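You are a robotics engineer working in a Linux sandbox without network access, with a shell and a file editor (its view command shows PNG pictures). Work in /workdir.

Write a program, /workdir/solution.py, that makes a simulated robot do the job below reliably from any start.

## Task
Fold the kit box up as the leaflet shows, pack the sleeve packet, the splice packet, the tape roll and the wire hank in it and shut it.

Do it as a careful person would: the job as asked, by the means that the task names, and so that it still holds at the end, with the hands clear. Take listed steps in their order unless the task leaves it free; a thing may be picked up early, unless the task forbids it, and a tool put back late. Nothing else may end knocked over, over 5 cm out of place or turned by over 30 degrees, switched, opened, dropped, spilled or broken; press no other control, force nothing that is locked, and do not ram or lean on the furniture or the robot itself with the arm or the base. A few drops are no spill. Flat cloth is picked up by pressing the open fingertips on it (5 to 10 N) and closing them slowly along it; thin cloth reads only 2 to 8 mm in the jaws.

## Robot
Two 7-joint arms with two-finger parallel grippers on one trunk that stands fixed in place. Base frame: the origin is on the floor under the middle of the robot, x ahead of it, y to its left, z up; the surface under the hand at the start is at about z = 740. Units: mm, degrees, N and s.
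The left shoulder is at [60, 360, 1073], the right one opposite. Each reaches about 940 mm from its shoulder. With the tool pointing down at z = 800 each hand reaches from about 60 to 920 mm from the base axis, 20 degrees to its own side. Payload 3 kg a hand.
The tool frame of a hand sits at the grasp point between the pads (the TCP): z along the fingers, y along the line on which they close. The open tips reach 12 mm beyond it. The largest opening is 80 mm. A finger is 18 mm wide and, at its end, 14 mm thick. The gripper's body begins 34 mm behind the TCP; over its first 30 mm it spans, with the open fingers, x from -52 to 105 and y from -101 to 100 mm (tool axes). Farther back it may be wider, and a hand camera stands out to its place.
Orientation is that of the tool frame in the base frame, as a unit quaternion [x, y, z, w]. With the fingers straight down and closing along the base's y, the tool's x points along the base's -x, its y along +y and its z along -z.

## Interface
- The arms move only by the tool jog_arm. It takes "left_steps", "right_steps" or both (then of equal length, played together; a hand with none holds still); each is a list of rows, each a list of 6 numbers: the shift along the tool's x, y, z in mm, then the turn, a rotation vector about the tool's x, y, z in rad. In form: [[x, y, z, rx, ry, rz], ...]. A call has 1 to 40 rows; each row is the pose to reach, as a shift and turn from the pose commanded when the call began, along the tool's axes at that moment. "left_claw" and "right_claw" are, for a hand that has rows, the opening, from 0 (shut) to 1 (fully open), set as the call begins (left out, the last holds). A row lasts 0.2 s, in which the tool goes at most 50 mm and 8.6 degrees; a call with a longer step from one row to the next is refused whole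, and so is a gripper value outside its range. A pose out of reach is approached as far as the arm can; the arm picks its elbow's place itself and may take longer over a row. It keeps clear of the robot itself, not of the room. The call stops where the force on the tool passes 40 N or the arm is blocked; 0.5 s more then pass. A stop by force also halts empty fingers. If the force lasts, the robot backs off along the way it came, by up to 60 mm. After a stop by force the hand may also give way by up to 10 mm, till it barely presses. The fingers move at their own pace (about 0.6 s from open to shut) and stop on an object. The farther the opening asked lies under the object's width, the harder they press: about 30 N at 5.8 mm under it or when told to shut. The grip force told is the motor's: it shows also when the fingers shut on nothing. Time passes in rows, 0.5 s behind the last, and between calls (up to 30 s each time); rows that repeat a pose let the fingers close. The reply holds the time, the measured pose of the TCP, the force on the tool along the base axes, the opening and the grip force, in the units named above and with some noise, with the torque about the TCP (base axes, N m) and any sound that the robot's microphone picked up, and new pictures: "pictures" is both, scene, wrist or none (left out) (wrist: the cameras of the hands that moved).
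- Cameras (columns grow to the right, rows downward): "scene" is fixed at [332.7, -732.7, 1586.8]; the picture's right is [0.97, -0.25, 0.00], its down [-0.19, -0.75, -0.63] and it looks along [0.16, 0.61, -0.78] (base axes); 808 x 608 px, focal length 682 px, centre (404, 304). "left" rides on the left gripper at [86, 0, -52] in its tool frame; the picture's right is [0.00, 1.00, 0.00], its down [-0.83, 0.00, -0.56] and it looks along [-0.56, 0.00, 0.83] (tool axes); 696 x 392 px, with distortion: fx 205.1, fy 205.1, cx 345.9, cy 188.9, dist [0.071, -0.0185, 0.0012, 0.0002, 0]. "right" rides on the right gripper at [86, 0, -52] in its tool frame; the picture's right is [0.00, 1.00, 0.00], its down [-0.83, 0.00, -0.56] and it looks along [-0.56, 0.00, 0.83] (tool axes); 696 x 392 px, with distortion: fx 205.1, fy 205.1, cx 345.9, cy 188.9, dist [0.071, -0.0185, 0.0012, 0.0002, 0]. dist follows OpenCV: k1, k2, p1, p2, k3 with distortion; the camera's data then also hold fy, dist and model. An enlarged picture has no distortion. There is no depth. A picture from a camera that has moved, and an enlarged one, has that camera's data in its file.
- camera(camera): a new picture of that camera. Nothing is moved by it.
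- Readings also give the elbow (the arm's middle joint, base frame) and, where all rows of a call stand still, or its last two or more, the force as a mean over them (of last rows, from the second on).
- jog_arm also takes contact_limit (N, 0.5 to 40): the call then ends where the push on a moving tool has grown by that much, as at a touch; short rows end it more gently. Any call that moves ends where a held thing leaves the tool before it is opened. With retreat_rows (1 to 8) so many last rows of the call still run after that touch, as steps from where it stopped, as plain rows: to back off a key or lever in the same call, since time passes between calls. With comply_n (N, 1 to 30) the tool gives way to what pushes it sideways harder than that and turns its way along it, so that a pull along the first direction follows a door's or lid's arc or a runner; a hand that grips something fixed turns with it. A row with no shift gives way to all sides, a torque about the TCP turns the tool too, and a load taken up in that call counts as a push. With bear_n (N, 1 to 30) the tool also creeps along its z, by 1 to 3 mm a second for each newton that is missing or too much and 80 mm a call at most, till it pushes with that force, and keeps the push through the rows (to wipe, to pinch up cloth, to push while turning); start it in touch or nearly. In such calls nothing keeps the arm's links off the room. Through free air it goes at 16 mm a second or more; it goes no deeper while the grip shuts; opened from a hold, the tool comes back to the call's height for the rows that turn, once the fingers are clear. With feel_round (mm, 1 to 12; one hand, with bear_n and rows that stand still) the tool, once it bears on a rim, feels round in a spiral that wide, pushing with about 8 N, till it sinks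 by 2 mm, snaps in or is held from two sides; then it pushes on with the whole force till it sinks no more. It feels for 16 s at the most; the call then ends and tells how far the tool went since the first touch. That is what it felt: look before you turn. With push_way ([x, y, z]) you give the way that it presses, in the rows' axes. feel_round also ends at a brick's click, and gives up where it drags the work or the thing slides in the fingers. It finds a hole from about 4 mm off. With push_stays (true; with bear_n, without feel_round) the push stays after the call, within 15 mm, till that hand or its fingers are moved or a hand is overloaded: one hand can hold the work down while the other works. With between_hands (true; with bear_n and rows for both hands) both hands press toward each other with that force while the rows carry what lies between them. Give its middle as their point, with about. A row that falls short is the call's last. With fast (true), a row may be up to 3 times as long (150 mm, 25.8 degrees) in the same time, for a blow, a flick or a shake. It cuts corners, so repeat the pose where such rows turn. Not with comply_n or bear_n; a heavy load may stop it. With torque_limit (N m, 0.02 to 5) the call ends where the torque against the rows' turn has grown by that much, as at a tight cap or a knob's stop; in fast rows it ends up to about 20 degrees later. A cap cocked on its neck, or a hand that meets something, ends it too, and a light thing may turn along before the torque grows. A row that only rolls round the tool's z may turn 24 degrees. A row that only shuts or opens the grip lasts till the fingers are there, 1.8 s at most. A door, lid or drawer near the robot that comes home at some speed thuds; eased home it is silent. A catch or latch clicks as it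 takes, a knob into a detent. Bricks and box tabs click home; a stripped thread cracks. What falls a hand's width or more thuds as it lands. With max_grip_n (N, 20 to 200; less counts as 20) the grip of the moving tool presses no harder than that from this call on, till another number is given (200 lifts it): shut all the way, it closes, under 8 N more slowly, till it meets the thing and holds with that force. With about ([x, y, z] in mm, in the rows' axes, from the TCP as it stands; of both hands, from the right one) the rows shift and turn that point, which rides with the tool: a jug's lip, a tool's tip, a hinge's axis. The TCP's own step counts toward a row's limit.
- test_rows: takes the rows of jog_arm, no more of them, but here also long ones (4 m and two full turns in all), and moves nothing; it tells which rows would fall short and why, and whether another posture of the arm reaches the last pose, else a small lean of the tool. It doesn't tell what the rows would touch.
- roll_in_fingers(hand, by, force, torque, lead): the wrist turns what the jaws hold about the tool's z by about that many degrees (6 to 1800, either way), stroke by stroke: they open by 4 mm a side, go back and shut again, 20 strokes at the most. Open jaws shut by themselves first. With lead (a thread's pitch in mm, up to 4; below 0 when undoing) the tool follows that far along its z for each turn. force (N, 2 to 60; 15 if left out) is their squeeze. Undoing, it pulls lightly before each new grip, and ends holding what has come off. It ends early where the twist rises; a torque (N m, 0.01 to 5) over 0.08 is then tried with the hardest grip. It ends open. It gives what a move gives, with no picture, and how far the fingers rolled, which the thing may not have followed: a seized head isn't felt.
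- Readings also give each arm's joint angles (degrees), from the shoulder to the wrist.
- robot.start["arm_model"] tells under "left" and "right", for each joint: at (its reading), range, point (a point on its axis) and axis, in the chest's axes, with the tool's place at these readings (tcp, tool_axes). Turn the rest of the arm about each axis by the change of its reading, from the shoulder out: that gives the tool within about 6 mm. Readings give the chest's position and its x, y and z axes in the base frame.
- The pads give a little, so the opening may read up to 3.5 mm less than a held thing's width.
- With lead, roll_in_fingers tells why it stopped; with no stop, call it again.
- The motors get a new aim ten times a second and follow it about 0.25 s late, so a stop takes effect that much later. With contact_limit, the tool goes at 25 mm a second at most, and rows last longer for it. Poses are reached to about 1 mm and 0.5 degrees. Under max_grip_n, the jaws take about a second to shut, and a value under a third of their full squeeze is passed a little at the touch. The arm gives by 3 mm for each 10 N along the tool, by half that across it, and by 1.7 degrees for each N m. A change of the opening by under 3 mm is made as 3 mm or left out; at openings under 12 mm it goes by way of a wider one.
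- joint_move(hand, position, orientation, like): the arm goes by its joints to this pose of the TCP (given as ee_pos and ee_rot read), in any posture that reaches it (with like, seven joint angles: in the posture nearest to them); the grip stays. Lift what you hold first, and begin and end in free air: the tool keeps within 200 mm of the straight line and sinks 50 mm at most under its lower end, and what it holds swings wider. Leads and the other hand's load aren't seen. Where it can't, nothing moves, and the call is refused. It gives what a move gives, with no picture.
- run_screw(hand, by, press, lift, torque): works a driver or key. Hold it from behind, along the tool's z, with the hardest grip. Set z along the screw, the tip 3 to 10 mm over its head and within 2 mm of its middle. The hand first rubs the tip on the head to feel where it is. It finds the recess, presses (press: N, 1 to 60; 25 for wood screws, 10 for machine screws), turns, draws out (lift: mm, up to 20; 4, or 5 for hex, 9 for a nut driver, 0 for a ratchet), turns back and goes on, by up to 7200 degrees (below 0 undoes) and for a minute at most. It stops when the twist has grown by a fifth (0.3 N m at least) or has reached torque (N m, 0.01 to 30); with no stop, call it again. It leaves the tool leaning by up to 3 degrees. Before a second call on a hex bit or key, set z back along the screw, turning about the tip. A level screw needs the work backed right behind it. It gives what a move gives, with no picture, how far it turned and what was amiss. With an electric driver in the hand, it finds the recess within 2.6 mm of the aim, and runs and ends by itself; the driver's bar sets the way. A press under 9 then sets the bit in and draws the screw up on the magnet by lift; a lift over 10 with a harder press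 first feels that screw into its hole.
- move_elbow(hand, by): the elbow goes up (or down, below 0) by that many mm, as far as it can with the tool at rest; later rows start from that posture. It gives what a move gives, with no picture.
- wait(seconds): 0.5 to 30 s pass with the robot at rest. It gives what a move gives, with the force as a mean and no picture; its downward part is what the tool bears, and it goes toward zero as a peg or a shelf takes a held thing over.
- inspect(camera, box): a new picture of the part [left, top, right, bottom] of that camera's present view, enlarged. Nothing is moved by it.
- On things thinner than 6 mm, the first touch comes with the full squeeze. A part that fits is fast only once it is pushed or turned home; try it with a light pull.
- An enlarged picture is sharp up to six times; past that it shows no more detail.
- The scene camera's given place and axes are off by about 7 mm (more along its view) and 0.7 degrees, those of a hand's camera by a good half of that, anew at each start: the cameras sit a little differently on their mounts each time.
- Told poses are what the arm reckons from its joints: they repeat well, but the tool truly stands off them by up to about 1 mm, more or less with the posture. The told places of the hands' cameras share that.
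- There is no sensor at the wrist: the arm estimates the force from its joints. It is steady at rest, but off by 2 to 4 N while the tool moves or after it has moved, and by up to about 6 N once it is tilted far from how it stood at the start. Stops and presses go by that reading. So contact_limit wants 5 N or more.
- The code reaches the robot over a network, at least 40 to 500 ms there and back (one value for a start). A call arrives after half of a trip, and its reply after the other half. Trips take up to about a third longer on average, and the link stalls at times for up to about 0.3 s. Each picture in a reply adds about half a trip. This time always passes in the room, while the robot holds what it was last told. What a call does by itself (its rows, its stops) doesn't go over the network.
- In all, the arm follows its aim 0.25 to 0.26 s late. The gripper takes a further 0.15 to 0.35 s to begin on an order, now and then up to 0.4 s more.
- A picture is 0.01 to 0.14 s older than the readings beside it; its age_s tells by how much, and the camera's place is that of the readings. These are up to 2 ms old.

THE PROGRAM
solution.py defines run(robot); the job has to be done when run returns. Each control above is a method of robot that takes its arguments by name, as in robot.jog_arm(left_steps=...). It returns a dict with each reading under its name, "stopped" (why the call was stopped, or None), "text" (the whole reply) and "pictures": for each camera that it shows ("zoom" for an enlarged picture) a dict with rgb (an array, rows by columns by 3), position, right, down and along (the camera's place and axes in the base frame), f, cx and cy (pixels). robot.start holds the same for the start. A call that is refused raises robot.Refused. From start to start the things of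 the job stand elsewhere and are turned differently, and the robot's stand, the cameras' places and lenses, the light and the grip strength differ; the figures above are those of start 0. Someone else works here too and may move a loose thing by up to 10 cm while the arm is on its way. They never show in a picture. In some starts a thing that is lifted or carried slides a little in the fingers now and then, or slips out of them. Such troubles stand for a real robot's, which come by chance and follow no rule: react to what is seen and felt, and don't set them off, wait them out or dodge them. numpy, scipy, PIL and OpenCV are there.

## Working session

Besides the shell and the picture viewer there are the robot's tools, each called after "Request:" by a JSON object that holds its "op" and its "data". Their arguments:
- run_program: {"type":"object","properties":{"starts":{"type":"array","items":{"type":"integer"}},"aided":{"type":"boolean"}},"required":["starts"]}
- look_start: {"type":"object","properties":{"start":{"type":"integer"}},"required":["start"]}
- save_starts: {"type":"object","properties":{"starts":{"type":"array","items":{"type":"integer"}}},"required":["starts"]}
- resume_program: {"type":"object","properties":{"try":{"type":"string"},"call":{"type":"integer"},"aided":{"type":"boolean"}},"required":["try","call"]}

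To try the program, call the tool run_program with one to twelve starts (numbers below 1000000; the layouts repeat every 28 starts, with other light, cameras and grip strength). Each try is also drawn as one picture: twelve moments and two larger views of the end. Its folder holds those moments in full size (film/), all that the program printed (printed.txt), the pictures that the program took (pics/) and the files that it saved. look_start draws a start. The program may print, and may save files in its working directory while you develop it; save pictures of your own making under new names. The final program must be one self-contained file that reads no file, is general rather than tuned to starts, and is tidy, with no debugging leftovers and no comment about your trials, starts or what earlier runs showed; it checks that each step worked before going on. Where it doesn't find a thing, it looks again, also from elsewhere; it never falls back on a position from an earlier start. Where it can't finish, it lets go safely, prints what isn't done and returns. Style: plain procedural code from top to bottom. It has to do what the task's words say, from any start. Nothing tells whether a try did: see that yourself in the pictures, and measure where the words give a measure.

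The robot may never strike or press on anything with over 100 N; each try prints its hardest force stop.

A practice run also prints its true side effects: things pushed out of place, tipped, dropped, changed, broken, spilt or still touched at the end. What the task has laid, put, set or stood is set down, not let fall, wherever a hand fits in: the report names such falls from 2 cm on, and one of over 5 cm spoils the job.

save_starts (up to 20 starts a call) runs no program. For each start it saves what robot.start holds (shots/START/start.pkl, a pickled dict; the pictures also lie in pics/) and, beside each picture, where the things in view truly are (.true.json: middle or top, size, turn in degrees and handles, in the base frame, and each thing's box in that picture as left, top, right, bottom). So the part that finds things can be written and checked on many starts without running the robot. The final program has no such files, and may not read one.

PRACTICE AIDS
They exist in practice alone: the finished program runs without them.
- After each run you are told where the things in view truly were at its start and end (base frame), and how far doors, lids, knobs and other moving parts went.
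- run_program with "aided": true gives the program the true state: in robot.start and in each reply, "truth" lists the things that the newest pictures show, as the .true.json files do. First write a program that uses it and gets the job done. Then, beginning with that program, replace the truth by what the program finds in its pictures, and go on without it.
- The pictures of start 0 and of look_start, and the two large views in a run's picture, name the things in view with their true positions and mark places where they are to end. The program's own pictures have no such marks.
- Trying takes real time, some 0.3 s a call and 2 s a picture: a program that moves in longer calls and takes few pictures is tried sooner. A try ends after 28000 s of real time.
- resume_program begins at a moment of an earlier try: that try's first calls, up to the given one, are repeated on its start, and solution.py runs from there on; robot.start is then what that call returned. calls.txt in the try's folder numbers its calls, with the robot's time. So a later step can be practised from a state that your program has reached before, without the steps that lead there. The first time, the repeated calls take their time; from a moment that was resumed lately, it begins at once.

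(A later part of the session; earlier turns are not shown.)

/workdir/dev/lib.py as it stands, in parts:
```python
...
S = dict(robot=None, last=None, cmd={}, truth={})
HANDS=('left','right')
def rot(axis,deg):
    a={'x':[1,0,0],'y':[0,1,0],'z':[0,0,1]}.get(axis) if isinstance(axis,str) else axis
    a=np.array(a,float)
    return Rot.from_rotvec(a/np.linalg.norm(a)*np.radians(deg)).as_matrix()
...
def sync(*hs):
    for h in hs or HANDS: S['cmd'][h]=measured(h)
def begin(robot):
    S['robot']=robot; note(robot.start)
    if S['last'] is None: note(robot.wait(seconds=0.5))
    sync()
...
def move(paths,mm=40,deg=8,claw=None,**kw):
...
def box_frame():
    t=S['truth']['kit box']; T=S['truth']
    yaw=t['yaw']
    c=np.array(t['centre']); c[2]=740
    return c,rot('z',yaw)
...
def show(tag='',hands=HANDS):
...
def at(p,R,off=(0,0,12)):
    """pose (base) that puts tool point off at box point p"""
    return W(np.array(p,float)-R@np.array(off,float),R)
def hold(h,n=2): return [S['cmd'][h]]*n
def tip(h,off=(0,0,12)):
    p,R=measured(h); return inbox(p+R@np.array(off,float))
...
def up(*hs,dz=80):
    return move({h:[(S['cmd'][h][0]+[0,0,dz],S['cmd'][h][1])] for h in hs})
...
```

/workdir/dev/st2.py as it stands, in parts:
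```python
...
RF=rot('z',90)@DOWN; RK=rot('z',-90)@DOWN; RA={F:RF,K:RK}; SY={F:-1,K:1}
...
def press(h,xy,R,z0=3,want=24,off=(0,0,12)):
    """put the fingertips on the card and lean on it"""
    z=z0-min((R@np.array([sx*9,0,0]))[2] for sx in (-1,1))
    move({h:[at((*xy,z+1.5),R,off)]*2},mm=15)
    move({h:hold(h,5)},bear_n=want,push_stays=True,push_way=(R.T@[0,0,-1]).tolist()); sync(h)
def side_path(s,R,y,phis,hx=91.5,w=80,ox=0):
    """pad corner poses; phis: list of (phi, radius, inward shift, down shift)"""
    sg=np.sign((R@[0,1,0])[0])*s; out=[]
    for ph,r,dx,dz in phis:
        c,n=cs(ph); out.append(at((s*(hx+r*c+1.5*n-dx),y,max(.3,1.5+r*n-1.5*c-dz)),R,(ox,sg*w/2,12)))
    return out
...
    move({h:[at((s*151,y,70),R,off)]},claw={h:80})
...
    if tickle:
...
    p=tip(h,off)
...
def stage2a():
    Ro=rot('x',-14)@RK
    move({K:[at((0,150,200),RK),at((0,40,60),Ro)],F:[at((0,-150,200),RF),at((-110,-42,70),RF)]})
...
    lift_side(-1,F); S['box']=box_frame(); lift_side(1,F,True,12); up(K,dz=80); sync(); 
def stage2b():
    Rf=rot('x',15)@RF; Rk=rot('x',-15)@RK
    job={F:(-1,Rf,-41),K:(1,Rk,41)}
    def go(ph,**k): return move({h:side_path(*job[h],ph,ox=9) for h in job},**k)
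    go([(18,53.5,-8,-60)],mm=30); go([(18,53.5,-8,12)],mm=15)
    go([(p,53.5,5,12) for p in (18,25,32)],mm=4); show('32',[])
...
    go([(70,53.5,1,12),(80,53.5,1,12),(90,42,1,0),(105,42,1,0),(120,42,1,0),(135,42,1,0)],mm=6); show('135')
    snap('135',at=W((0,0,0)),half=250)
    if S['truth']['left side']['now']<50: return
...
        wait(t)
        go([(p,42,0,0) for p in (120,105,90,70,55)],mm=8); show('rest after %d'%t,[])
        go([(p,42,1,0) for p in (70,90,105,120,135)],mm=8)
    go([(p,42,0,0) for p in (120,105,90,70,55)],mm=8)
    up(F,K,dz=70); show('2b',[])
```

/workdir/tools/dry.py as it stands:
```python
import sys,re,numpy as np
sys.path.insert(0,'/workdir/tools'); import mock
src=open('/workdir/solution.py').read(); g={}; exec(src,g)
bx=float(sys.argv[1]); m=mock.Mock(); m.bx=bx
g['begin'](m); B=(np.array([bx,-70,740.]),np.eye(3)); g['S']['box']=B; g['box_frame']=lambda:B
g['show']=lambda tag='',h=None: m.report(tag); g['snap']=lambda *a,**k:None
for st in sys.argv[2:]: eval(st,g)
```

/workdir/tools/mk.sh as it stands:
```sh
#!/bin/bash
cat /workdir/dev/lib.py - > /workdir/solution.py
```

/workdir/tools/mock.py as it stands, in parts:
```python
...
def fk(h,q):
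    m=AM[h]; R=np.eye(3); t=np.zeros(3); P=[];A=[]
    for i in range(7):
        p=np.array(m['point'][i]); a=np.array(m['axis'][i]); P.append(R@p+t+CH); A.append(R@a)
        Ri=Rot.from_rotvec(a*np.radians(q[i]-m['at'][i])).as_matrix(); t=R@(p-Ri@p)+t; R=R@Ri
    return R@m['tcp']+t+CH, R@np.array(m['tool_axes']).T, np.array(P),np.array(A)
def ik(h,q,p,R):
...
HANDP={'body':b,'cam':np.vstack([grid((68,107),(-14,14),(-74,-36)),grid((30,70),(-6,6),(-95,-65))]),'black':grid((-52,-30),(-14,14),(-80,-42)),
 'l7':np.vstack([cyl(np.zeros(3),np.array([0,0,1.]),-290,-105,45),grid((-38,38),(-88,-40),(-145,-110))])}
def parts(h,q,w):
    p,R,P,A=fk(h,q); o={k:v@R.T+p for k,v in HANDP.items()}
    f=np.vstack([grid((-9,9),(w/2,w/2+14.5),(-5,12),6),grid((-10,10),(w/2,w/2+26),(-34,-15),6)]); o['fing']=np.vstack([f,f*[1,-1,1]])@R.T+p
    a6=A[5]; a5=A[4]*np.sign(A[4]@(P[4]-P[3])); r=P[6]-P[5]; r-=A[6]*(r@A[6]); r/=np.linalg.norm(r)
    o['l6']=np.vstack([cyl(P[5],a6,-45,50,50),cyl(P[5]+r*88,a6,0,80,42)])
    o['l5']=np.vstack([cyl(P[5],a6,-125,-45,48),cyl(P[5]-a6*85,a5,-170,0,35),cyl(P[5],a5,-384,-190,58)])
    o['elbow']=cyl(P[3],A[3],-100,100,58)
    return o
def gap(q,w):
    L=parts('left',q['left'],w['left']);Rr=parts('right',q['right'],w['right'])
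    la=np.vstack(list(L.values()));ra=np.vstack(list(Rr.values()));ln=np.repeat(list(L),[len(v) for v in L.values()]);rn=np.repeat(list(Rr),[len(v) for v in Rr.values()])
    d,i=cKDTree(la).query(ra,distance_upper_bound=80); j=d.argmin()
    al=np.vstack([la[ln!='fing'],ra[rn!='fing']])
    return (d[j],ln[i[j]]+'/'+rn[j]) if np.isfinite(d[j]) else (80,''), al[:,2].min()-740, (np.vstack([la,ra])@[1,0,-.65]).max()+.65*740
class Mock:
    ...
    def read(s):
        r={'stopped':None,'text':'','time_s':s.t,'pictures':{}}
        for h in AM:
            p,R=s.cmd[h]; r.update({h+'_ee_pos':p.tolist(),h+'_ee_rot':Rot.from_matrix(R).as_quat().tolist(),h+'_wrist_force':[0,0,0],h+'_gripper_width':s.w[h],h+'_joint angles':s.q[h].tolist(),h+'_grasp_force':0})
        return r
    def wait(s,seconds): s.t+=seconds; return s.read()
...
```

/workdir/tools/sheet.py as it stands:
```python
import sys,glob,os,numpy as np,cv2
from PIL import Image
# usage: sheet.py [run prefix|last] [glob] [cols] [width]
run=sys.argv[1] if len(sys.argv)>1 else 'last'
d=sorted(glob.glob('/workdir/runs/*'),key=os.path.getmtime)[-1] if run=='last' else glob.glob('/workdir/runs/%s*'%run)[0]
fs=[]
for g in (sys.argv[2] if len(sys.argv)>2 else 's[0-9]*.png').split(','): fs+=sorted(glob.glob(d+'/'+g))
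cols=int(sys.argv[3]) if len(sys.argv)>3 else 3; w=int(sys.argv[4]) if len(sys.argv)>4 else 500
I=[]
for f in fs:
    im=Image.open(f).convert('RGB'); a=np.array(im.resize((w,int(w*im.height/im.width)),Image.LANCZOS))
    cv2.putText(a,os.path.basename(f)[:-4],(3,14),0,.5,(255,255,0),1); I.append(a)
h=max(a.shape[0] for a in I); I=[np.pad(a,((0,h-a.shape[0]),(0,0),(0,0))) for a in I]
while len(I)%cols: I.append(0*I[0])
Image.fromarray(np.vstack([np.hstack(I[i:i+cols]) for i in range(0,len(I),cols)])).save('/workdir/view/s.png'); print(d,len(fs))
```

```bash
cd /workdir
python - <<'E'
s=open('dev/st2.py').read()
a=s.index("def lift_side"); b=s.index("def stage2a")
s=s[:a]+'''def lift_side(s,h,tickle=False,H=14):
    R=rot('y',2.5*s)@RA[h]; y=32*SY[h]; sg=np.sign((R@[0,1,0])[0])*s; off=(0,sg*40,12); way=(R.T@[-s,0,0]).tolist()
    move({h:[at((s*151,y,70),R,off)]},claw={h:80})
    move({h:[at((s*151,y,6),R,off)]*2},mm=20); sync(h)
    move({h:[at((s*150,y,.5),R,off),at((s*146,y,.5),R,off),at((s*140,y,.5),R,off)]},mm=1.5); show('down',[h])
    if tickle:
        move({h:[at((s*x,y,z),R,off) for x,z in ((133,.5),(133,9),(133,3),(150,3),(150,.3),(140,.3))]},mm=1.5); show('tickled',[h])
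    move({h:hold(h,5)+side_path(s,R,y,[(p,53.5,5,-.4) for p in (1.5,4,7,10,13,16,19,22,26,30,34,38,42,46,50)])},bear_n=H,push_way=way); show('arc',[h]); sync(h)
    p=tip(h,off)
    move({h:[at(p+[s*36,0,0],R,off),at([s*158,y,70],R,off)]},mm=15); show('off',[]); sync(h)
'''+s[b:]
s=s.replace("lift_side(1,F);","lift_side(1,F,True,12);").replace("at((0,45,60),Ro)","at((0,40,60),Ro)").replace("press(K,(0,45),Ro); show('held',[K])","press(K,(0,40),Ro,want=27)")
s=s.replace("; show('beside')","").replace("show('32')","show('32',[])").replace("show('60')","show('60',[])").replace("; show('again',[])","").replace("(2,10,20,30)","(1,10,30)").replace("show('2a')","").replace("show('2b')","show('2b',[])")
open('dev/st2.py','w').write(s)
E
(cat dev/st2.py; cat <<'E'
def run(robot):
    begin(robot); S['box']=box_frame()
    stage2a(); S['box']=box_frame(); stage2b()
E
) | tools/mk.sh; python - <<'E'
import json
for s in range(28):
    T={}
    for c in ['scene','left','right']: T.update({t['name']:t for t in json.load(open(f'/workdir/shots/{s}/pics/000_{c}.true.json'))['things']})
    b=T['kit box']; print(s,[int(v) for v in b['centre'][:2]],int(b['yaw']),end='; ')
E
```

```text
0 [554, 7] 12; 1 [559, 43] 174; 2 [492, -59] 17; 3 [616, -90] 37; 4 [537, -46] 19; 5 [563, -153] 3; 6 [597, -143] 15; 7 [565, -48] -14; 8 [472, -85] -14; 9 [514, -173] 13; 10 [556, -53] 1; 11 [504, -26] 1; 12 [505, 121] 161; 13 [399, 79] -27; 14 [641, -97] 34; 15 [416, -109] 1; 16 [515, 94] 12; 17 [565, -164] 16; 18 [486, -84] 2; 19 [591, -21] 29; 20 [681, -63] 12; 21 [594, -164] -14; 22 [568, -83] -4; 23 [470, 61] -28; 24 [562, -59] -13; 25 [476, -2] 5; 26 [490, -22] 12; 27 [660, -97] 5; 
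```

Request:
{"op": "run_program", "data": {"starts": [22,21], "aided": true}}

```text
start 22: the program ran to its end; ended at 48 s after 21 calls; force stops 6, the hardest at 63 N; side effects: none; picture: runs/025_start22/film.png
truly, at the start (base frame, mm): kit box middle [568.0, -83.0, 741.0], turned -4.0 degrees; sleeve packet middle [850.0, -406.0, 750.0], turned 152.0 degrees; kit box inside top [568.0, -81.0, 743.0], turned -4.0 degrees; splice packet middle [564.0, -400.0, 750.0], turned 131.0 degrees; tape roll middle [736.0, 341.0, 749.0], turned 98.0 degrees; wire hank middle [493.0, 312.0, 750.0], turned 74.0 degrees; kit box lid flap middle [590.0, 271.0, 741.0], turned to 0.0 degrees (shut 90.0, open 0.0); kit box right lid wing middle [691.0, 155.0, 741.0], turned to 0.0 degrees (shut 90.0, open 0.0); kit box lid middle [583.0, 158.0, 741.0], turned to 0.0 degrees (shut 90.0, open 0.0); kit box inner wall middle [557.0, -265.0, 741.0], turned to 0.0 degrees (shut 90.0, open 0.0); kit box wall top middle [559.0, -236.0, 741.0], turned to -0.0 degrees (shut 90.0, open 0.0); kit box front wall middle [561.0, -206.0, 741.0], turned to -0.0 degrees (shut 90.0, open 0.0); kit box left lid wing middle [476.0, 168.0, 741.0], turned to 0.0 degrees (shut 90.0, open 0.0); kit box left front ear middle [443.0, -198.0, 741.0], turned to -0.0 degrees (shut 90.0, open 0.0); kit box back wall middle [576.0, 40.0, 741.0], turned to -0.0 degrees (shut 90.0, open 0.0); kit box right back ear middle [694.0, 32.0, 741.0], turned to 0.0 degrees (shut 90.0, open 0.0)
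truly, at the end (base frame, mm): kit box middle [554.0, -79.0, 742.0], turned -7.0 degrees; sleeve packet middle [850.0, -406.0, 750.0], turned 152.0 degrees; kit box inside top [554.0, -77.0, 743.0], turned -7.0 degrees; splice packet middle [564.0, -400.0, 750.0], turned 131.0 degrees; tape roll middle [736.0, 341.0, 749.0], turned 98.0 degrees; wire hank middle [493.0, 312.0, 750.0], turned 74.0 degrees; kit box front wall middle [539.0, -201.0, 742.0], turned to 0.0 degrees (shut 90.0, open 0.0); kit box right side middle [671.0, -93.0, 742.0], turned to 0.3 degrees (shut 90.0, open 0.0); kit box wall top middle [536.0, -231.0, 742.0], turned to 0.0 degrees (shut 90.0, open 0.0); kit box right front ear middle [657.0, -214.0, 742.0], turned to 0.0 degrees (shut 90.0, open 0.0); kit box back wall middle [568.0, 44.0, 741.0], turned to -0.0 degrees (shut 90.0, open 0.0); kit box inner wall middle [532.0, -260.0, 742.0], turned to 0.0 degrees (shut 90.0, open 0.0); kit box left side middle [436.0, -65.0, 742.0], turned to 0.0 degrees (shut 90.0, open 0.0); kit box right back ear middle [685.0, 29.0, 742.0], turned to 0.0 degrees (shut 90.0, open 0.0); kit box left front ear middle [422.0, -187.0, 742.0], turned to 0.0 degrees (shut 90.0, open 0.0); kit box left back ear middle [451.0, 57.0, 742.0], turned to 0.0 degrees (shut 90.0, open 0.0)
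truly, parts that move: kit box lid flap turns from 90 (shut) to 0 (open) degrees: 0 at the start, 0 to 0 on the way, 0 at the end; kit box right lid wing turns from 90 (shut) to 0 (open) degrees: 0 at the start, 0 to 0 on the way, 0 at the end; kit box lid turns from 90 (shut) to 0 (open) degrees: 0 at the start, 0 to 0 on the way, 0 at the end; kit box inner wall turns from 90 (shut) to 0 (open) degrees: 0 at the start, 0 to 0 on the way, 0 at the end; kit box wall top turns from 90 (shut) to 0 (open) degrees: -0 at the start, -0 to -0 on the way, 0 at the end; kit box front wall turns from 90 (shut) to 0 (open) degrees: -0 at the start, -0 to -0 on the way, 0 at the end; kit box left lid wing turns from 90 (shut) to 0 (open) degrees: 0 at the start, 0 to 0 on the way, 0 at the end; kit box left front ear turns from 90 (shut) to 0 (open) degrees: -0 at the start, -0 to -0 on the way, 0 at the end
down t=13  box[2, -1, 1] y-3 t0 |r [-101.8, -32.3, 1.6] F[-6.5, -1.4, 0.2] w80
  STOP stopped in row 13 (left hand): the force on the tool passed its limit at 40 N (the readings are from
arc t=16  box[6, 0, 1] y-3 t0 |r [-94.9, -32.2, 15.0] F[-1.1, -1.0, 0.6] w80
off t=18  box[6, 0, 1] y-3 t0
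down t=24  box[-3, -1, 1] y-4 t0 |r [100.3, -32.2, 2.6] F[2.0, -1.3, 0.7] w80
tickled t=32  box[-10, -1, 1] y-5 t0 |r [99.9, -32.7, 2.5] F[-0.8, 0.6, -1.1] w80
arc t=37  box[-23, 2, 2] y-7 t0 |r [21.9, -35.2, 42.2] F[10.7, -0.7, -6.3] w80
off t=39  box[-20, 3, 1] y-7 t0
  STOP stopped in row 5 (left hand): the force on the tool passed its limit at 57 N (the readings are from 
  STOP stopped in row 3 (left hand): the force on the tool passed its limit at 63 N (the readings are from 
  STOP stopped in row 8 (right hand): the force on the tool passed its limit at 47 N (the readings are from
32 t=45  box[0, 0, 2] y-7 t0
  STOP stopped in row 5 (right hand): the force on the tool passed its limit at 45 N (the readings are from
60 t=47  box[0, 0, 2] y-7 t0
  STOP stopped in row 5 (right hand): the force on the tool passed its limit at 49 N (the readings are from
135 t=48  box[0, 0, 2] y-7 t0 |l [22.8, 8.0, 59.6] F[0.4, -0.3, -0.1] w80 |r [24.2, -49.6, 48.1] F[-0.3, -1.5, -0.4] w80

start 21: the program ran to its end; ended at 57 s after 21 calls; force stops 5, the hardest at 56 N; side effects: none; picture: runs/025_start21/film.png
truly, at the start (base frame, mm): kit box middle [594.0, -164.0, 741.0], turned -14.0 degrees; sleeve packet middle [740.0, -504.0, 750.0], turned -6.0 degrees; kit box inside top [595.0, -162.0, 743.0], turned -14.0 degrees; splice packet middle [514.0, -504.0, 750.0], turned 18.0 degrees; tape roll middle [737.0, 323.0, 749.0], turned -174.0 degrees; wire hank middle [596.0, 351.0, 750.0], turned 155.0 degrees; kit box left lid wing middle [548.0, 99.0, 741.0], turned to 0.0 degrees (shut 90.0, open 0.0); kit box left back ear middle [509.0, -17.0, 741.0], turned to 0.0 degrees (shut 90.0, open 0.0); kit box lid middle [652.0, 70.0, 741.0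], turned to 0.0 degrees (shut 90.0, open 0.0); kit box inner wall middle [551.0, -341.0, 741.0], turned to -0.0 degrees (shut 90.0, open 0.0); kit box wall top middle [558.0, -313.0, 741.0], turned to -0.0 degrees (shut 90.0, open 0.0); kit box back wall middle [624.0, -44.0, 741.0], turned to -0.0 degrees (shut 90.0, open 0.0); kit box left front ear middle [451.0, -255.0, 741.0], turned to -0.0 degrees (shut 90.0, open 0.0); kit box front wall middle [565.0, -284.0, 741.0], turned to -0.0 degrees (shut 90.0, open 0.0); kit box left side middle [480.0, -136.0, 741.0], turned to 0.0 degrees (shut 90.0, open 0.0); kit box lid flap middle [679.0, 180.0, 741.0], turned to 0.0 degrees (shut 90.0, open 0.0)
truly, at the end (base frame, mm): kit box middle [594.0, -164.0, 742.0], turned -15.0 degrees; sleeve packet middle [740.0, -504.0, 750.0], turned -6.0 degrees; kit box inside top [595.0, -163.0, 743.0], turned -15.0 degrees; splice packet middle [514.0, -504.0, 750.0], turned 18.0 degrees; tape roll middle [737.0, 323.0, 749.0], turned -174.0 degrees; wire hank middle [596.0, 351.0, 750.0], turned 155.0 degrees; kit box front wall middle [563.0, -284.0, 742.0], turned to 0.0 degrees (shut 90.0, open 0.0); kit box right side middle [707.0, -194.0, 752.0], turned to 22.2 degrees (shut 90.0, open 0.0); kit box wall top middle [556.0, -313.0, 742.0], turned to -0.0 degrees (shut 90.0, open 0.0); kit box right front ear middle [676.0, -312.0, 752.0], turned to 0.0 degrees (shut 90.0, open 0.0); kit box back wall middle [626.0, -45.0, 742.0], turned to -0.0 degrees (shut 90.0, open 0.0); kit box inner wall middle [548.0, -341.0, 742.0], turned to -0.0 degrees (shut 90.0, open 0.0); kit box left side middle [480.0, -135.0, 742.0], turned to 0.0 degrees (shut 90.0, open 0.0);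 kit box right back ear middle [738.0, -75.0, 752.0], turned to 0.0 degrees (shut 90.0, open 0.0); kit box left front ear middle [449.0, -253.0, 742.0], turned to 0.0 degrees (shut 90.0, open 0.0); kit box left back ear middle [511.0, -16.0, 742.0], turned to 0.0 degrees (shut 90.0, open 0.0)
truly, parts that move: kit box left lid wing turns from 90 (shut) to 0 (open) degrees: 0 at the start, 0 to 0 on the way, 0 at the end; kit box left back ear turns from 90 (shut) to 0 (open) degrees: 0 at the start, 0 to 0 on the way, 0 at the end; kit box lid turns from 90 (shut) to 0 (open) degrees: 0 at the start, 0 to 0 on the way, 0 at the end; kit box inner wall turns from 90 (shut) to 0 (open) degrees: -0 at the start, -0 to -0 on the way, -0 at the end; kit box wall top turns from 90 (shut) to 0 (open) degrees: -0 at the start, -0 to -0 on the way, -0 at the end; kit box back wall turns from 90 (shut) to 0 (open) degrees: -0 at the start, -0 to -0 on the way, -0 at the end; kit box left front ear turns from 90 (shut) to 0 (open) degrees: -0 at the start, -0 to -0 on the way, 0 at the end; kit box front wall turns from 90 (shut) to 0 (open) degrees: -0 at the start, -0 to -0 on the way, 0 at the end
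  SHORT right  row 1 (row 1: the arm would meet the other arm; short by 10.0 mm and 3.0 degrees)
  SHORT right  row 4 (row 4: the arm would meet the other arm; short by 4.0 mm and 1.0 degrees)
down t=14  box[2, 0, 1] y-14 t0 |r [-111.5, -40.2, 6.3] F[-0.5, 0.5, 0.1] w80
arc t=20  box[6, 0, 1] y-13 t0 |r [-22.5, -40.1, 38.7] F[-13.4, 0.8, -7.9] w80
  SHORT right  row 6 (row 6: the arm would meet the other arm; short by 7.0 mm and 0.0 degrees)
off t=23  box[6, 0, 1] y-13 t0
down t=30 Rs=1 box[-1, 0, 1] y-14 t0 |r [102.5, -32.9, 3.0] F[9.5, 0.2, -0.2] w80
tickled t=38 Rs=1 box[-4, 0, 1] y-14 t0 |r [99.7, -31.8, 2.2] F[1.3, 0.6, 1.4] w80
arc t=43 Rs=52 box[-5, 0, 1] y-15 t0 |r [79.3, -32.3, 43.1] F[7.4, 1.1, -4.7] w80
off t=45 Rs=22 box[-5, 0, 1] y-15 t0
  STOP stopped in row 5 (right hand): the force on the tool passed its limit at 52 N (the readings are from
  STOP stopped in row 3 (right hand): the force on the tool passed its limit at 56 N (the readings are from
  STOP stopped in row 7 (right hand): the force on the tool passed its limit at 44 N (the readings are from
32 t=52 Rs=22 box[0, 0, 2] y-15 t0
  STOP stopped in row 5 (right hand): the force on the tool passed its limit at 45 N (the readings are from
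60 t=54 Rs=22 box[0, 0, 2] y-15 t0
  STOP stopped in row 5 (right hand): the force on the tool passed its limit at 44 N (the readings are from
135 t=56 Rs=22 box[0, 0, 2] y-15 t0 |l [22.5, 10.9, 50.4] F[-0.8, 1.0, -1.0] w80 |r [28.0, -52.7, 51.3] F[3.0, 2.0, 0.0] w80
```

```bash
cd /workdir
cat > /tmp/cal.py <<'E'
import sys; sys.path.insert(0,'/workdir/tools')
from mock import *
import itertools
def rot(a,d): return Rot.from_euler(a,d,degrees=True).as_matrix()
DOWN=np.diag([-1.,1,-1]); RA={'right':rot('z',90)@DOWN,'left':rot('z',-90)@DOWN}; SY={'right':-1,'left':1}
D=[('right',[8.7, 14.4, 17.7, 130.0, -7.6, 36.5, -57.8],[7.5, 26.3, 18.5, 134.6, 17.5, 15.2, -82.9],[(-160,2,95,0),(-110,2,105,0),(-110,90,105,0),(-83,45,105,0),(-20,3,55,0),(20,3,45,0),(-120,3,55,14)]),
('right',[8.7, 14.5, 17.7, 129.9, -7.6, 36.6, -57.8],[7.6, 29.0, 16.9, 129.2, 15.6, 18.1, -82.6],[(-160,2,70,0),(-110,2,100,0),(-20,3,85,0),(20,3,50,0),(83,45,45,0),(-60,3,50,14)]),
('left',[14.7, 35.7, 22.4, 120.7, -3.8, 18.1, -54.0],[6.7, 7.6, 5.0, 139.2, -1.0, 33.4, -77.7],[(-160,2,50,0),(-110,2,50,0),(-83,45,45,0),(-20,3,45,0)]),
('left',[13.6, 38.4, 22.3, 115.2, -4.1, 21.4, -55.7],[6.7, 7.6, 5.0, 139.2, -1.0, 33.4, -77.6],[(-110,50,60,0),(20,3,45,0)])]
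Q=[]
for o,ql,qr,L in D:
    h='left' if o=='right' else 'right'
    for x,z,sep,lean in L:
        q={'left':np.array(ql),'right':np.array(qr)}; p0,R0,_,_=fk(h,q[h]); R=rot('x',-lean*SY[h])@RA[h]; p=np.array([540+x,-70+(sep+2-45)*SY[h],780+z])-12*R[:,2]
        for t in np.linspace(0,1,8): q[h],e=ik(h,q[h],p0+(p-p0)*t,R0@Rot.from_rotvec(t*Rot.from_matrix(R0.T@R).as_rotvec()).as_matrix())
        Q.append(q)
Q.append({'left':[31.8, 86.9, 35.2, 25.9, -37.4, 72.0, 33.1],'right':[18.2, 24.8, 7.6, 146.3, -19.8, 9.7, 58.3]})
pickle.dump(Q,open('/tmp/Q.pkl','wb'))
print([ '%.0f %s'%gap(q,{'left':80,'right':80})[0] for q in Q])
for h in ('left','right'):
    p,R,P,A=fk(h,Q[1][h]); print(h,np.round(Q[1][h]),P[3:].round().tolist(),A[3:].round(2).tolist())
E
python /tmp/cal.py; python tools/sheet.py 020 'film/*' 4 400
```

```text
['48 body/black', '47 body/black', '42 body/l6', '41 l7/l6', '1 black/body', '1 body/black', '14 black/body', '41 body/body', '43 body/black', '8 black/black', '2 l6/l6', '2 l5/l6', '10 body/black', '3 l5/l6', '2 l5/l7', '2 l5/l6', '1 black/body', '3 l5/l6', '1 black/body', '3 l5/l7']
left [ 27.  27.  16. 132. -18.  24. -33.] [[239.0, 244.0, 1320.0], [383.0, 66.0, 1001.0], [383.0, 66.0, 1001.0], [430.0, -8.0, 894.0]] [[0.65, 0.75, -0.12], [-0.22, 0.34, 0.91], [0.84, 0.54, 0.0], [-0.0, 0.0, 1.0]]
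right [  8.  26.  18. 135.  18.  15. -83.] [[265.0, -307.0, 1322.0], [438.0, -178.0, 993.0], [438.0, -178.0, 993.0], [525.0, -142.0, 892.0]] [[-0.41, 0.9, 0.14], [0.26, 0.26, -0.93], [-0.12, 0.96, 0.24], [0.0, 0.24, -0.97]]
/workdir/runs/020_start22 12
```

View /workdir/view/s.png

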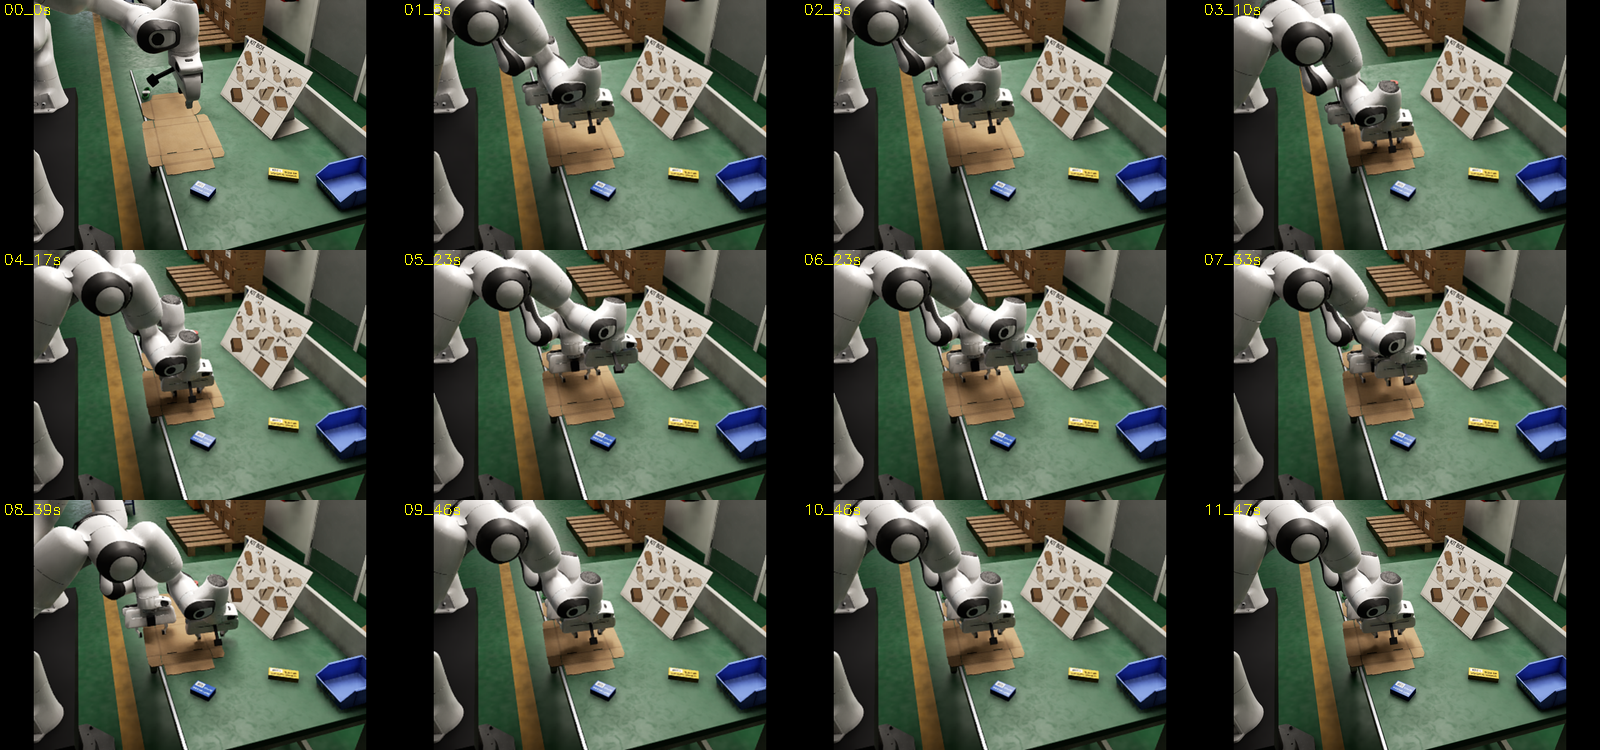

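```bash
cd /workdir && sed -i 's/    a6=A\[5\]; a5/    a6=A[5]*SG[h]; a5/; s/^def parts(h,q,w):/SG={"left":1,"right":-1}\ndef parts(h,q,w):/' tools/mock.py && cat > /tmp/cal2.py <<'E'
import sys; sys.path.insert(0,'/workdir/tools')
import mock; from mock import *
Q=pickle.load(open('/tmp/Q.pkl','rb')); HANDP.pop('black')
for sg in ((1,-1),(-1,-1),(-1,1)):
    SG['left'],SG['right']=sg
    print(sg,' '.join([ '%.0f:%s'%gap(q,{'left':80,'right':80})[0] for q in Q]))
E
python /tmp/cal2.py
```

```text
(1, -1) 2:l7/l5 4:l7/l5 3:l7/l5 2:l7/l5 3:l5/l5 1:l5/l5 3:l7/l5 2:l7/l5 2:l7/l5 1:l5/l5 3:l5/l5 2:l5/l5 1:l7/l5 4:l5/l7 2:l5/l7 4:l5/l7 1:l5/l5 3:l5/l7 2:l5/l5 1:l5/l6
(-1, -1) 2:l7/l5 2:l6/l5 3:l7/l5 2:l6/l5 4:l6/l5 2:l6/l7 2:l6/l5 2:l7/l5 2:l7/l5 2:l6/l5 3:l6/l5 4:l6/l7 1:l7/l5 10:l7/l7 4:l7/l7 2:l6/l7 2:l6/l7 2:l6/l7 2:l6/l7 63:l6/l6
(-1, 1) 62:l7/body 49:l6/l6 42:body/l6 41:l7/l6 3:l7/l6 2:l7/l6 40:fing/fing 41:body/body 56:l6/l6 2:l6/l6 1:l6/l6 2:l6/l6 35:fing/fing 10:l7/l7 4:l7/l7 1:l6/l6 2:l7/l6 2:l6/l7 2:l6/l7 68:l6/l7
```

```bash
cd /workdir && sed -n '1,9p' /tmp/cal.py > /tmp/cal3.py && cat >> /tmp/cal3.py <<'E'
for o,ql,qr,L in D:
    h='left' if o=='right' else 'right'; out=[]
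    for x,z,sep,lean in L:
        q={'left':np.array(ql),'right':np.array(qr)}; R=rot('x',-lean*SY[h])@RA[h]
        for s in [220,200,180]+list(range(160,30,-5)):
            p=np.array([540+x,-70+(s-45)*SY[h],780+z])-12*R[:,2]; q[h],e=ik(h,q[h],p,R)
            g=gap(q,{'left':80,'right':80})[0]
            if g[0]<6: break
        out.append('%d:%d/%d %s'%(x,sep,s,g[1]))
    print(o,' | '.join(out))
E
python /tmp/cal3.py
```

```text
right -160:95/110 l7/l5 | -110:105/115 l7/l5 | -110:105/110 l7/l5 | -83:105/115 l7/l5 | -20:55/110 l5/l5 | 20:45/125 l5/l5 | -120:55/65 l7/l5
right -160:70/85 l6/l5 | -110:100/110 l7/l5 | -20:85/105 l7/l5 | 20:50/120 l5/l5 | 83:45/125 l5/l5 | -60:50/65 l7/l5
left -160:50/60 l5/l7 | -110:50/65 black/body | -83:45/60 l7/black | -20:45/105 l5/l5
left -110:60/70 l5/l7 | 20:45/105 l5/l5
```

```bash
cd /workdir && sed -i 's/cyl(P\[5\],a6,-125,-45,48),cyl(P\[5\]-a6\*85/cyl(P[5],a6,-115,-45,46),cyl(P[5]-a6*78/' tools/mock.py
python - <<'E'
s=open('dev/st2.py').read()
a=s.index("def lift_side")
s=s[:a]+'''def lift_side(s,h,H=11):
    R=rot('y',2.4*s)@RA[h]; y=42*SY[h]; sg=np.sign((R@[0,1,0])[0])*s; off=(0,sg*40,12); way=(R.T@[-s,0,0]).tolist()
    P=lambda *xz:{h:[at((s*x,y,z),R,off) for x,z in xz]}
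    move(P((152,70)),claw={h:80})
    move(P((152,6),(152,6)),mm=20); sync(h)
    move(P((150,.3),(136,.3)),mm=1.5); show('push',[h])
    move(P((136,8),(136,3.5)),mm=1.5); show('tickle',[h])
    move(P((148,3.5),(148,-.7),(139,-.7)),mm=1.5); show('again',[h])
    move({h:hold(h,4)+side_path(s,R,y,[(p,53.5,6,0) for p in (1.5,4,7,10,13,16,19,22,26,30,34,38,42,46,50,54,58)])},bear_n=H,push_way=way); show('arc',[h]); sync(h)
    p=tip(h,off)
    move({h:[at(p+[s*36,0,0],R,off),at([s*158,y,70],R,off)]},mm=12); show('off',[]); sync(h)
def stage2a():
    Ro=rot('x',-14)@RK
    move({K:[at((0,150,200),RK),at((0,42,60),Ro)],F:[at((0,-150,200),RF),at((-110,-42,70),RF)]})
    press(K,(0,42),Ro,want=23)
    lift_side(-1,F); S['box']=box_frame()
    move({F:[at((-60,-90,80),RF),at((60,-90,80),RF)]})
    lift_side(1,F); up(K,dz=80); sync()
def stage2b():
    Rf=rot('x',15)@RF; Rk=rot('x',-15)@RK
    job={F:(1,Rf,-45),K:(-1,Rk,45)}
    def go(ph,**k): return move({h:side_path(*job[h],ph,ox=9) for h in job},**k)
    if min(S['truth'][k+' side']['now'] for k in HANDS)<12: return
    go([(18,53.5,-8,-60)],mm=30); go([(18,53.5,-8,12)],mm=15)
    go([(p,53.5,3,12) for p in (18,25,32)],mm=4); show('32')
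    go([(p,53.5,3,12) for p in (40,50,60)],mm=6); show('60',[])
    go([(70,53.5,2,12),(80,53.5,2,12),(90,42,2,0)],mm=6); show('90',[])
    go([(105,42,2,0),(120,42,2,0),(135,42,2,0)],mm=6); show('135')
    for t in (1,10,30):
        wait(t)
        go([(p,42,0,0) for p in (120,105,90,70,55)],mm=8); show('rest after %d'%t,[])
        if t<30: go([(p,42,2,0) for p in (70,90,105,120,135)],mm=8)
    up(F,K,dz=70)
'''
open('dev/st2.py','w').write(s)
E
(cat dev/st2.py; cat <<'E'
def run(robot):
    begin(robot); S['box']=box_frame()
    stage2a(); S['box']=box_frame(); stage2b()
E
) | tools/mk.sh; sed -i "s/^for st in/import collections; g['S']['truth']=collections.defaultdict(lambda:{'now':50})\nfor st in/" tools/dry.py; python tools/dry.py 560 'stage2a()' 'stage2b()' 2>&1 | cut -c1-50 | head -16 | paste - -
```

```text
push           t=15 gap 20 l5/l7@1.17 low 27 err 0	tickle         t=17 gap 21 l5/l7@7.6 low 27 err 0.
again          t=21 gap 21 l5/l7@8.16 low 27 err 0	arc            t=26 gap 20 l5/l7@9.12 low 27 err 0
off            t=28 gap 23 l5/l7@10.3 low 27 err 0	push           t=37 gap 12 l7/l5@14.12 low 27 err 
tickle         t=40 gap 12 l7/l5@15.8 low 27 err 0	again          t=44 gap 11 l7/l5@16.15 low 27 err 
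arc            t=49 gap 11 l7/l5@17.3 low 27 err 0	off            t=51 gap 22 l7/l5@18.0 low 27 err 0
32             t=58 gap 12 l7/l5@19.1 low 26 err 0	60             t=60 gap 44 l7/l5@23.5 low 41 err 0
90             t=62 gap 32 body/black@24.5 low 58 	135            t=64 gap 14 black/black@25.5 low 53
rest after 1   t=67 gap 25 black/black@26.0 low 56	rest after 10  t=83 gap 14 black/black@27.9 low 53
```

Request:
{"op": "run_program", "data": {"starts": [22,10], "aided": true}}

```text
start 22: the program ran to its end; ended at 49 s after 19 calls; force stops 0; side effects: none; picture: runs/026_start22/film.png
truly, at the start (base frame, mm): kit box middle [568.0, -83.0, 741.0], turned -4.0 degrees; sleeve packet middle [850.0, -406.0, 750.0], turned 152.0 degrees; kit box inside top [568.0, -81.0, 743.0], turned -4.0 degrees; splice packet middle [564.0, -400.0, 750.0], turned 131.0 degrees; tape roll middle [736.0, 341.0, 749.0], turned 98.0 degrees; wire hank middle [493.0, 312.0, 750.0], turned 74.0 degrees; kit box lid flap middle [590.0, 271.0, 741.0], turned to 0.0 degrees (shut 90.0, open 0.0); kit box right lid wing middle [691.0, 155.0, 741.0], turned to 0.0 degrees (shut 90.0, open 0.0); kit box lid middle [583.0, 158.0, 741.0], turned to 0.0 degrees (shut 90.0, open 0.0); kit box inner wall middle [557.0, -265.0, 741.0], turned to 0.0 degrees (shut 90.0, open 0.0); kit box wall top middle [559.0, -236.0, 741.0], turned to -0.0 degrees (shut 90.0, open 0.0); kit box front wall middle [561.0, -206.0, 741.0], turned to -0.0 degrees (shut 90.0, open 0.0); kit box left lid wing middle [476.0, 168.0, 741.0], turned to 0.0 degrees (shut 90.0, open 0.0); kit box left front ear middle [443.0, -198.0, 741.0], turned to -0.0 degrees (shut 90.0, open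 0.0); kit box back wall middle [576.0, 40.0, 741.0], turned to -0.0 degrees (shut 90.0, open 0.0); kit box right back ear middle [694.0, 32.0, 741.0], turned to 0.0 degrees (shut 90.0, open 0.0)
truly, at the end (base frame, mm): kit box middle [570.0, -84.0, 742.0], turned -4.0 degrees; sleeve packet middle [850.0, -406.0, 750.0], turned 152.0 degrees; kit box inside top [570.0, -83.0, 743.0], turned -4.0 degrees; splice packet middle [564.0, -400.0, 750.0], turned 131.0 degrees; tape roll middle [736.0, 341.0, 749.0], turned 98.0 degrees; wire hank middle [493.0, 312.0, 750.0], turned 74.0 degrees; kit box right side middle [687.0, -92.0, 742.0], turned to 0.0 degrees (shut 90.0, open 0.0); kit box back wall middle [578.0, 39.0, 742.0], turned to 0.0 degrees (shut 90.0, open 0.0); kit box right front ear middle [679.0, -215.0, 742.0], turned to 0.0 degrees (shut 90.0, open 0.0); kit box left side middle [454.0, -76.0, 753.0], turned to 24.4 degrees (shut 90.0, open 0.0); kit box left back ear middle [463.0, 46.0, 752.0], turned to 0.0 degrees (shut 90.0, open 0.0); kit box right back ear middle [696.0, 30.0, 742.0], turned to 0.0 degrees (shut 90.0, open 0.0); kit box front wall middle [561.0, -207.0, 742.0], turned to 0.0 degrees (shut 90.0, open 0.0); kit box wall top middle [559.0, -237.0, 742.0], turned to -0.0 degrees (shut 90.0, open 0.0); kit box inner wall middle [557.0, -266.0, 742.0], turned to -0.0 degrees (shut 90.0, open 0.0); kit box lid middle [586.0, 156.0, 742.0], turned to -0.0 degrees (shut 90.0, open 0.0)
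truly, parts that move: kit box lid flap turns from 90 (shut) to 0 (open) degrees: 0 at the start, 0 to 0 on the way, 0 at the end; kit box right lid wing turns from 90 (shut) to 0 (open) degrees: 0 at the start, 0 to 0 on the way, 0 at the end; kit box lid turns from 90 (shut) to 0 (open) degrees: 0 at the start, 0 to 0 on the way, -0 at the end; kit box inner wall turns from 90 (shut) to 0 (open) degrees: 0 at the start, 0 to 0 on the way, -0 at the end; kit box wall top turns from 90 (shut) to 0 (open) degrees: -0 at the start, -0 to -0 on the way, -0 at the end; kit box front wall turns from 90 (shut) to 0 (open) degrees: -0 at the start, -0 to -0 on the way, 0 at the end; kit box left lid wing turns from 90 (shut) to 0 (open) degrees: 0 at the start, 0 to 0 on the way, 0 at the end; kit box left front ear turns from 90 (shut) to 0 (open) degrees: -0 at the start, -0 to -0 on the way, 0 at the end
push t=14  box[4, -1, 1] y-3 t0 |r [-99.7, -43.2, 1.7] F[-10.6, -3.2, 1.9] w80
tickle t=16 Ls=2 box[5, -1, 1] y-3 t0 |r [-98.6, -43.6, 4.0] F[-8.7, -3.0, -0.5] w80
again t=20 Ls=1 box[5, -1, 1] y-3 t0 |r [-99.4, -42.9, 1.5] F[-0.8, -0.7, -0.8] w80
arc t=25 Ls=25 box[7, -1, 1] y-3 t0 |r [-70.9, -42.4, 48.3] F[0.6, -0.6, 0.0] w80
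off t=27 Ls=24 box[7, -1, 1] y-3 t0
push t=35 Ls=24 Rs=1 box[-3, 0, 1] y-3 t0 |r [100.6, -43.6, 2.8] F[9.6, -3.2, -0.5] w80
tickle t=37 Ls=24 box[-3, 0, 1] y-3 t0 |r [95.8, -42.4, 5.2] F[0.2, 0.0, -0.4] w80
again t=41 Ls=24 box[-3, 0, 1] y-3 t0 |r [100.8, -41.9, 1.7] F[4.1, -1.2, 0.3] w80
arc t=46 Ls=24 box[-5, -1, 1] y-4 t0 |r [40.1, -42.1, 47.6] F[0.6, -2.0, -0.8] w80
off t=48 Ls=24 box[-5, -1, 1] y-4 t0

start 10: the program ran to its end; ended at 121 s after 34 calls; force stops 0; side effects: none; picture: runs/026_start10/film.png
truly, at the start (base frame, mm): kit box middle [556.0, -53.0, 741.0], turned 1.0 degrees; sleeve packet middle [791.0, -521.0, 750.0], turned -171.0 degrees; kit box inside top [556.0, -52.0, 743.0], turned 1.0 degrees; splice packet middle [490.0, -382.0, 750.0], turned -66.0 degrees; tape roll middle [764.0, 256.0, 749.0], turned 157.0 degrees; wire hank middle [847.0, 332.0, 750.0], turned -176.0 degrees; kit box inner wall middle [558.0, -236.0, 741.0], turned to -0.0 degrees (shut 90.0, open 0.0); kit box wall top middle [558.0, -206.0, 741.0], turned to -0.0 degrees (shut 90.0, open 0.0); kit box front wall middle [558.0, -176.0, 741.0], turned to -0.0 degrees (shut 90.0, open 0.0); kit box lid middle [553.0, 188.0, 741.0], turned to 0.0 degrees (shut 90.0, open 0.0); kit box right front ear middle [676.0, -174.0, 741.0], turned to -0.0 degrees (shut 90.0, open 0.0); kit box lid flap middle [552.0, 301.0, 741.0], turned to 0.0 degrees (shut 90.0, open 0.0); kit box right lid wing middle [661.0, 193.0, 741.0], turned to 0.0 degrees (shut 90.0, open 0.0); kit box left lid wing middle [445.0, 190.0, 741.0], turned to 0.0 degrees (shut 90.0, open 0.0); kit box back wall middle [555.0, 70.0, 741.0], turned to -0.0 degrees (shut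 90.0, open 0.0); kit box left front ear middle [440.0, -177.0, 741.0], turned to -0.0 degrees (shut 90.0, open 0.0)
truly, at the end (base frame, mm): kit box middle [612.0, -66.0, 742.0], turned -4.0 degrees; sleeve packet middle [791.0, -521.0, 750.0], turned -171.0 degrees; kit box inside top [612.0, -65.0, 743.0], turned -4.0 degrees; splice packet middle [490.0, -382.0, 750.0], turned -66.0 degrees; tape roll middle [768.0, 260.0, 749.0], turned 163.0 degrees; wire hank middle [847.0, 332.0, 750.0], turned -176.0 degrees; kit box left side middle [496.0, -58.0, 750.0], turned to 17.8 degrees (shut 90.0, open 0.0); kit box right side middle [713.0, -73.0, 766.0], turned to 68.2 degrees (shut 90.0, open 0.0); kit box left back ear middle [504.0, 64.0, 750.0], turned to -0.1 degrees (shut 90.0, open 0.0); kit box front wall middle [604.0, -189.0, 742.0], turned to 0.2 degrees (shut 90.0, open 0.0); kit box right front ear middle [706.0, -196.0, 766.0], turned to -1.1 degrees (shut 90.0, open 0.0); kit box wall top middle [602.0, -219.0, 742.0], turned to -0.1 degrees (shut 90.0, open 0.0); kit box back wall middle [621.0, 57.0, 742.0], turned to -0.1 degrees (shut 90.0, open 0.0); kit box right back ear middle [722.0, 49.0, 766.0], turned to -1.0 degrees (shut 90.0, open 0.0); kit box inner wall middle [600.0, -248.0, 742.0], turned to -0.0 degrees (shut 90.0, open 0.0); kit box left front ear middle [487.0, -181.0, 750.0], turned to -0.1 degrees (shut 90.0, open 0.0)
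truly, parts that move: kit box inner wall turns from 90 (shut) to 0 (open) degrees: -0 at the start, -0 to -0 on the way, -0 at the end; kit box wall top turns from 90 (shut) to 0 (open) degrees: -0 at the start, -0.1 to -0 on the way, -0.1 at the end; kit box front wall turns from 90 (shut) to 0 (open) degrees: -0 at the start, -0 to 0.6 on the way, 0.2 at the end; kit box lid turns from 90 (shut) to 0 (open) degrees: 0 at the start, 0 to 0 on the way, 0 at the end; kit box right front ear turns from 90 (shut) to 0 (open) degrees: -0 at the start, -1.1 to -0 on the way, -1.1 at the end; kit box lid flap turns from 90 (shut) to 0 (open) degrees: 0 at the start, 0 to 0 on the way, 0 at the end; kit box right lid wing turns from 90 (shut) to 0 (open) degrees: 0 at the start, 0 to 0 on the way, 0 at the end; kit box left lid wing turns from 90 (shut) to 0 (open) degrees: 0 at the start, 0 to 0 on the way, 0 at the end
push t=14  box[4, 0, 1] y1 t0 |r [-100.0, -42.5, 2.5] F[-9.7, -1.3, 2.4] w80
tickle t=17 Ls=2 box[5, 0, 1] y2 t0 |r [-98.8, -43.1, 4.1] F[-7.1, -0.8, -0.2] w80
again t=21 Ls=1 box[5, 0, 1] y2 t0 |r [-101.0, -41.4, 2.5] F[-6.7, -1.0, 5.8] w80
arc t=26 Ls=17 box[6, 0, 1] y2 t0 |r [-72.4, -42.1, 48.1] F[-0.5, -0.9, -1.9] w80
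off t=28 Ls=17 box[6, 0, 1] y2 t0
push t=36 Ls=17 Rs=1 box[-4, 0, 1] y1 t0 |r [99.3, -44.2, 3.4] F[13.4, -4.7, -1.6] w80
tickle t=39 Ls=17 Rs=4 box[-4, 0, 1] y1 t0 |r [98.7, -44.6, 6.2] F[9.7, -3.5, -0.5] w80
again t=43 Ls=17 Rs=1 box[-4, 0, 1] y1 t0 |r [100.6, -42.1, 2.6] F[4.9, -2.8, 1.5] w80
arc t=48 Ls=17 Rs=57 box[-5, -1, 1] y0 t0 |r [74.9, -42.8, 46.9] F[5.0, -3.6, -2.5] w80
off t=50 Ls=17 Rs=24 box[-5, -1, 1] y0 t0
32 t=57 Ls=28 Rs=41 box[3, -1, 3] y0 t0 |l [-95.8, 36.4, 18.3] F[-4.3, 2.2, -0.9] w80 |r [96.4, -37.1, 20.0] F[4.3, -0.8, -1.4] w80
60 t=59 Ls=38 Rs=80 box[14, -1, 7] y0 t3
90 t=61 Ls=30 Rs=133 Rf=-1 Rb=-0 F=1 box[40, -9, 12] y-4 t6
135 t=63 Ls=18 Rs=68 Rf=-1 Rb=-1 box[56, -13, 2] y-4 t0 |l [-20.8, 36.2, 34.7] F[-1.8, 0.5, 1.4] w80 |r [21.1, -36.4, 34.9] F[0.3, -0.4, 0.2] w80
rest after 1 t=68 Ls=18 Rs=68 Rf=-1 Rb=-1 box[56, -13, 2] y-4 t0
rest after 10 t=84 Ls=18 Rs=68 Rf=-1 Rb=-1 box[56, -13, 2] y-4 t0
rest after 30 t=120 Ls=18 Rs=68 Rf=-1 Rb=-1 box[56, -13, 2] y-4 t0
```

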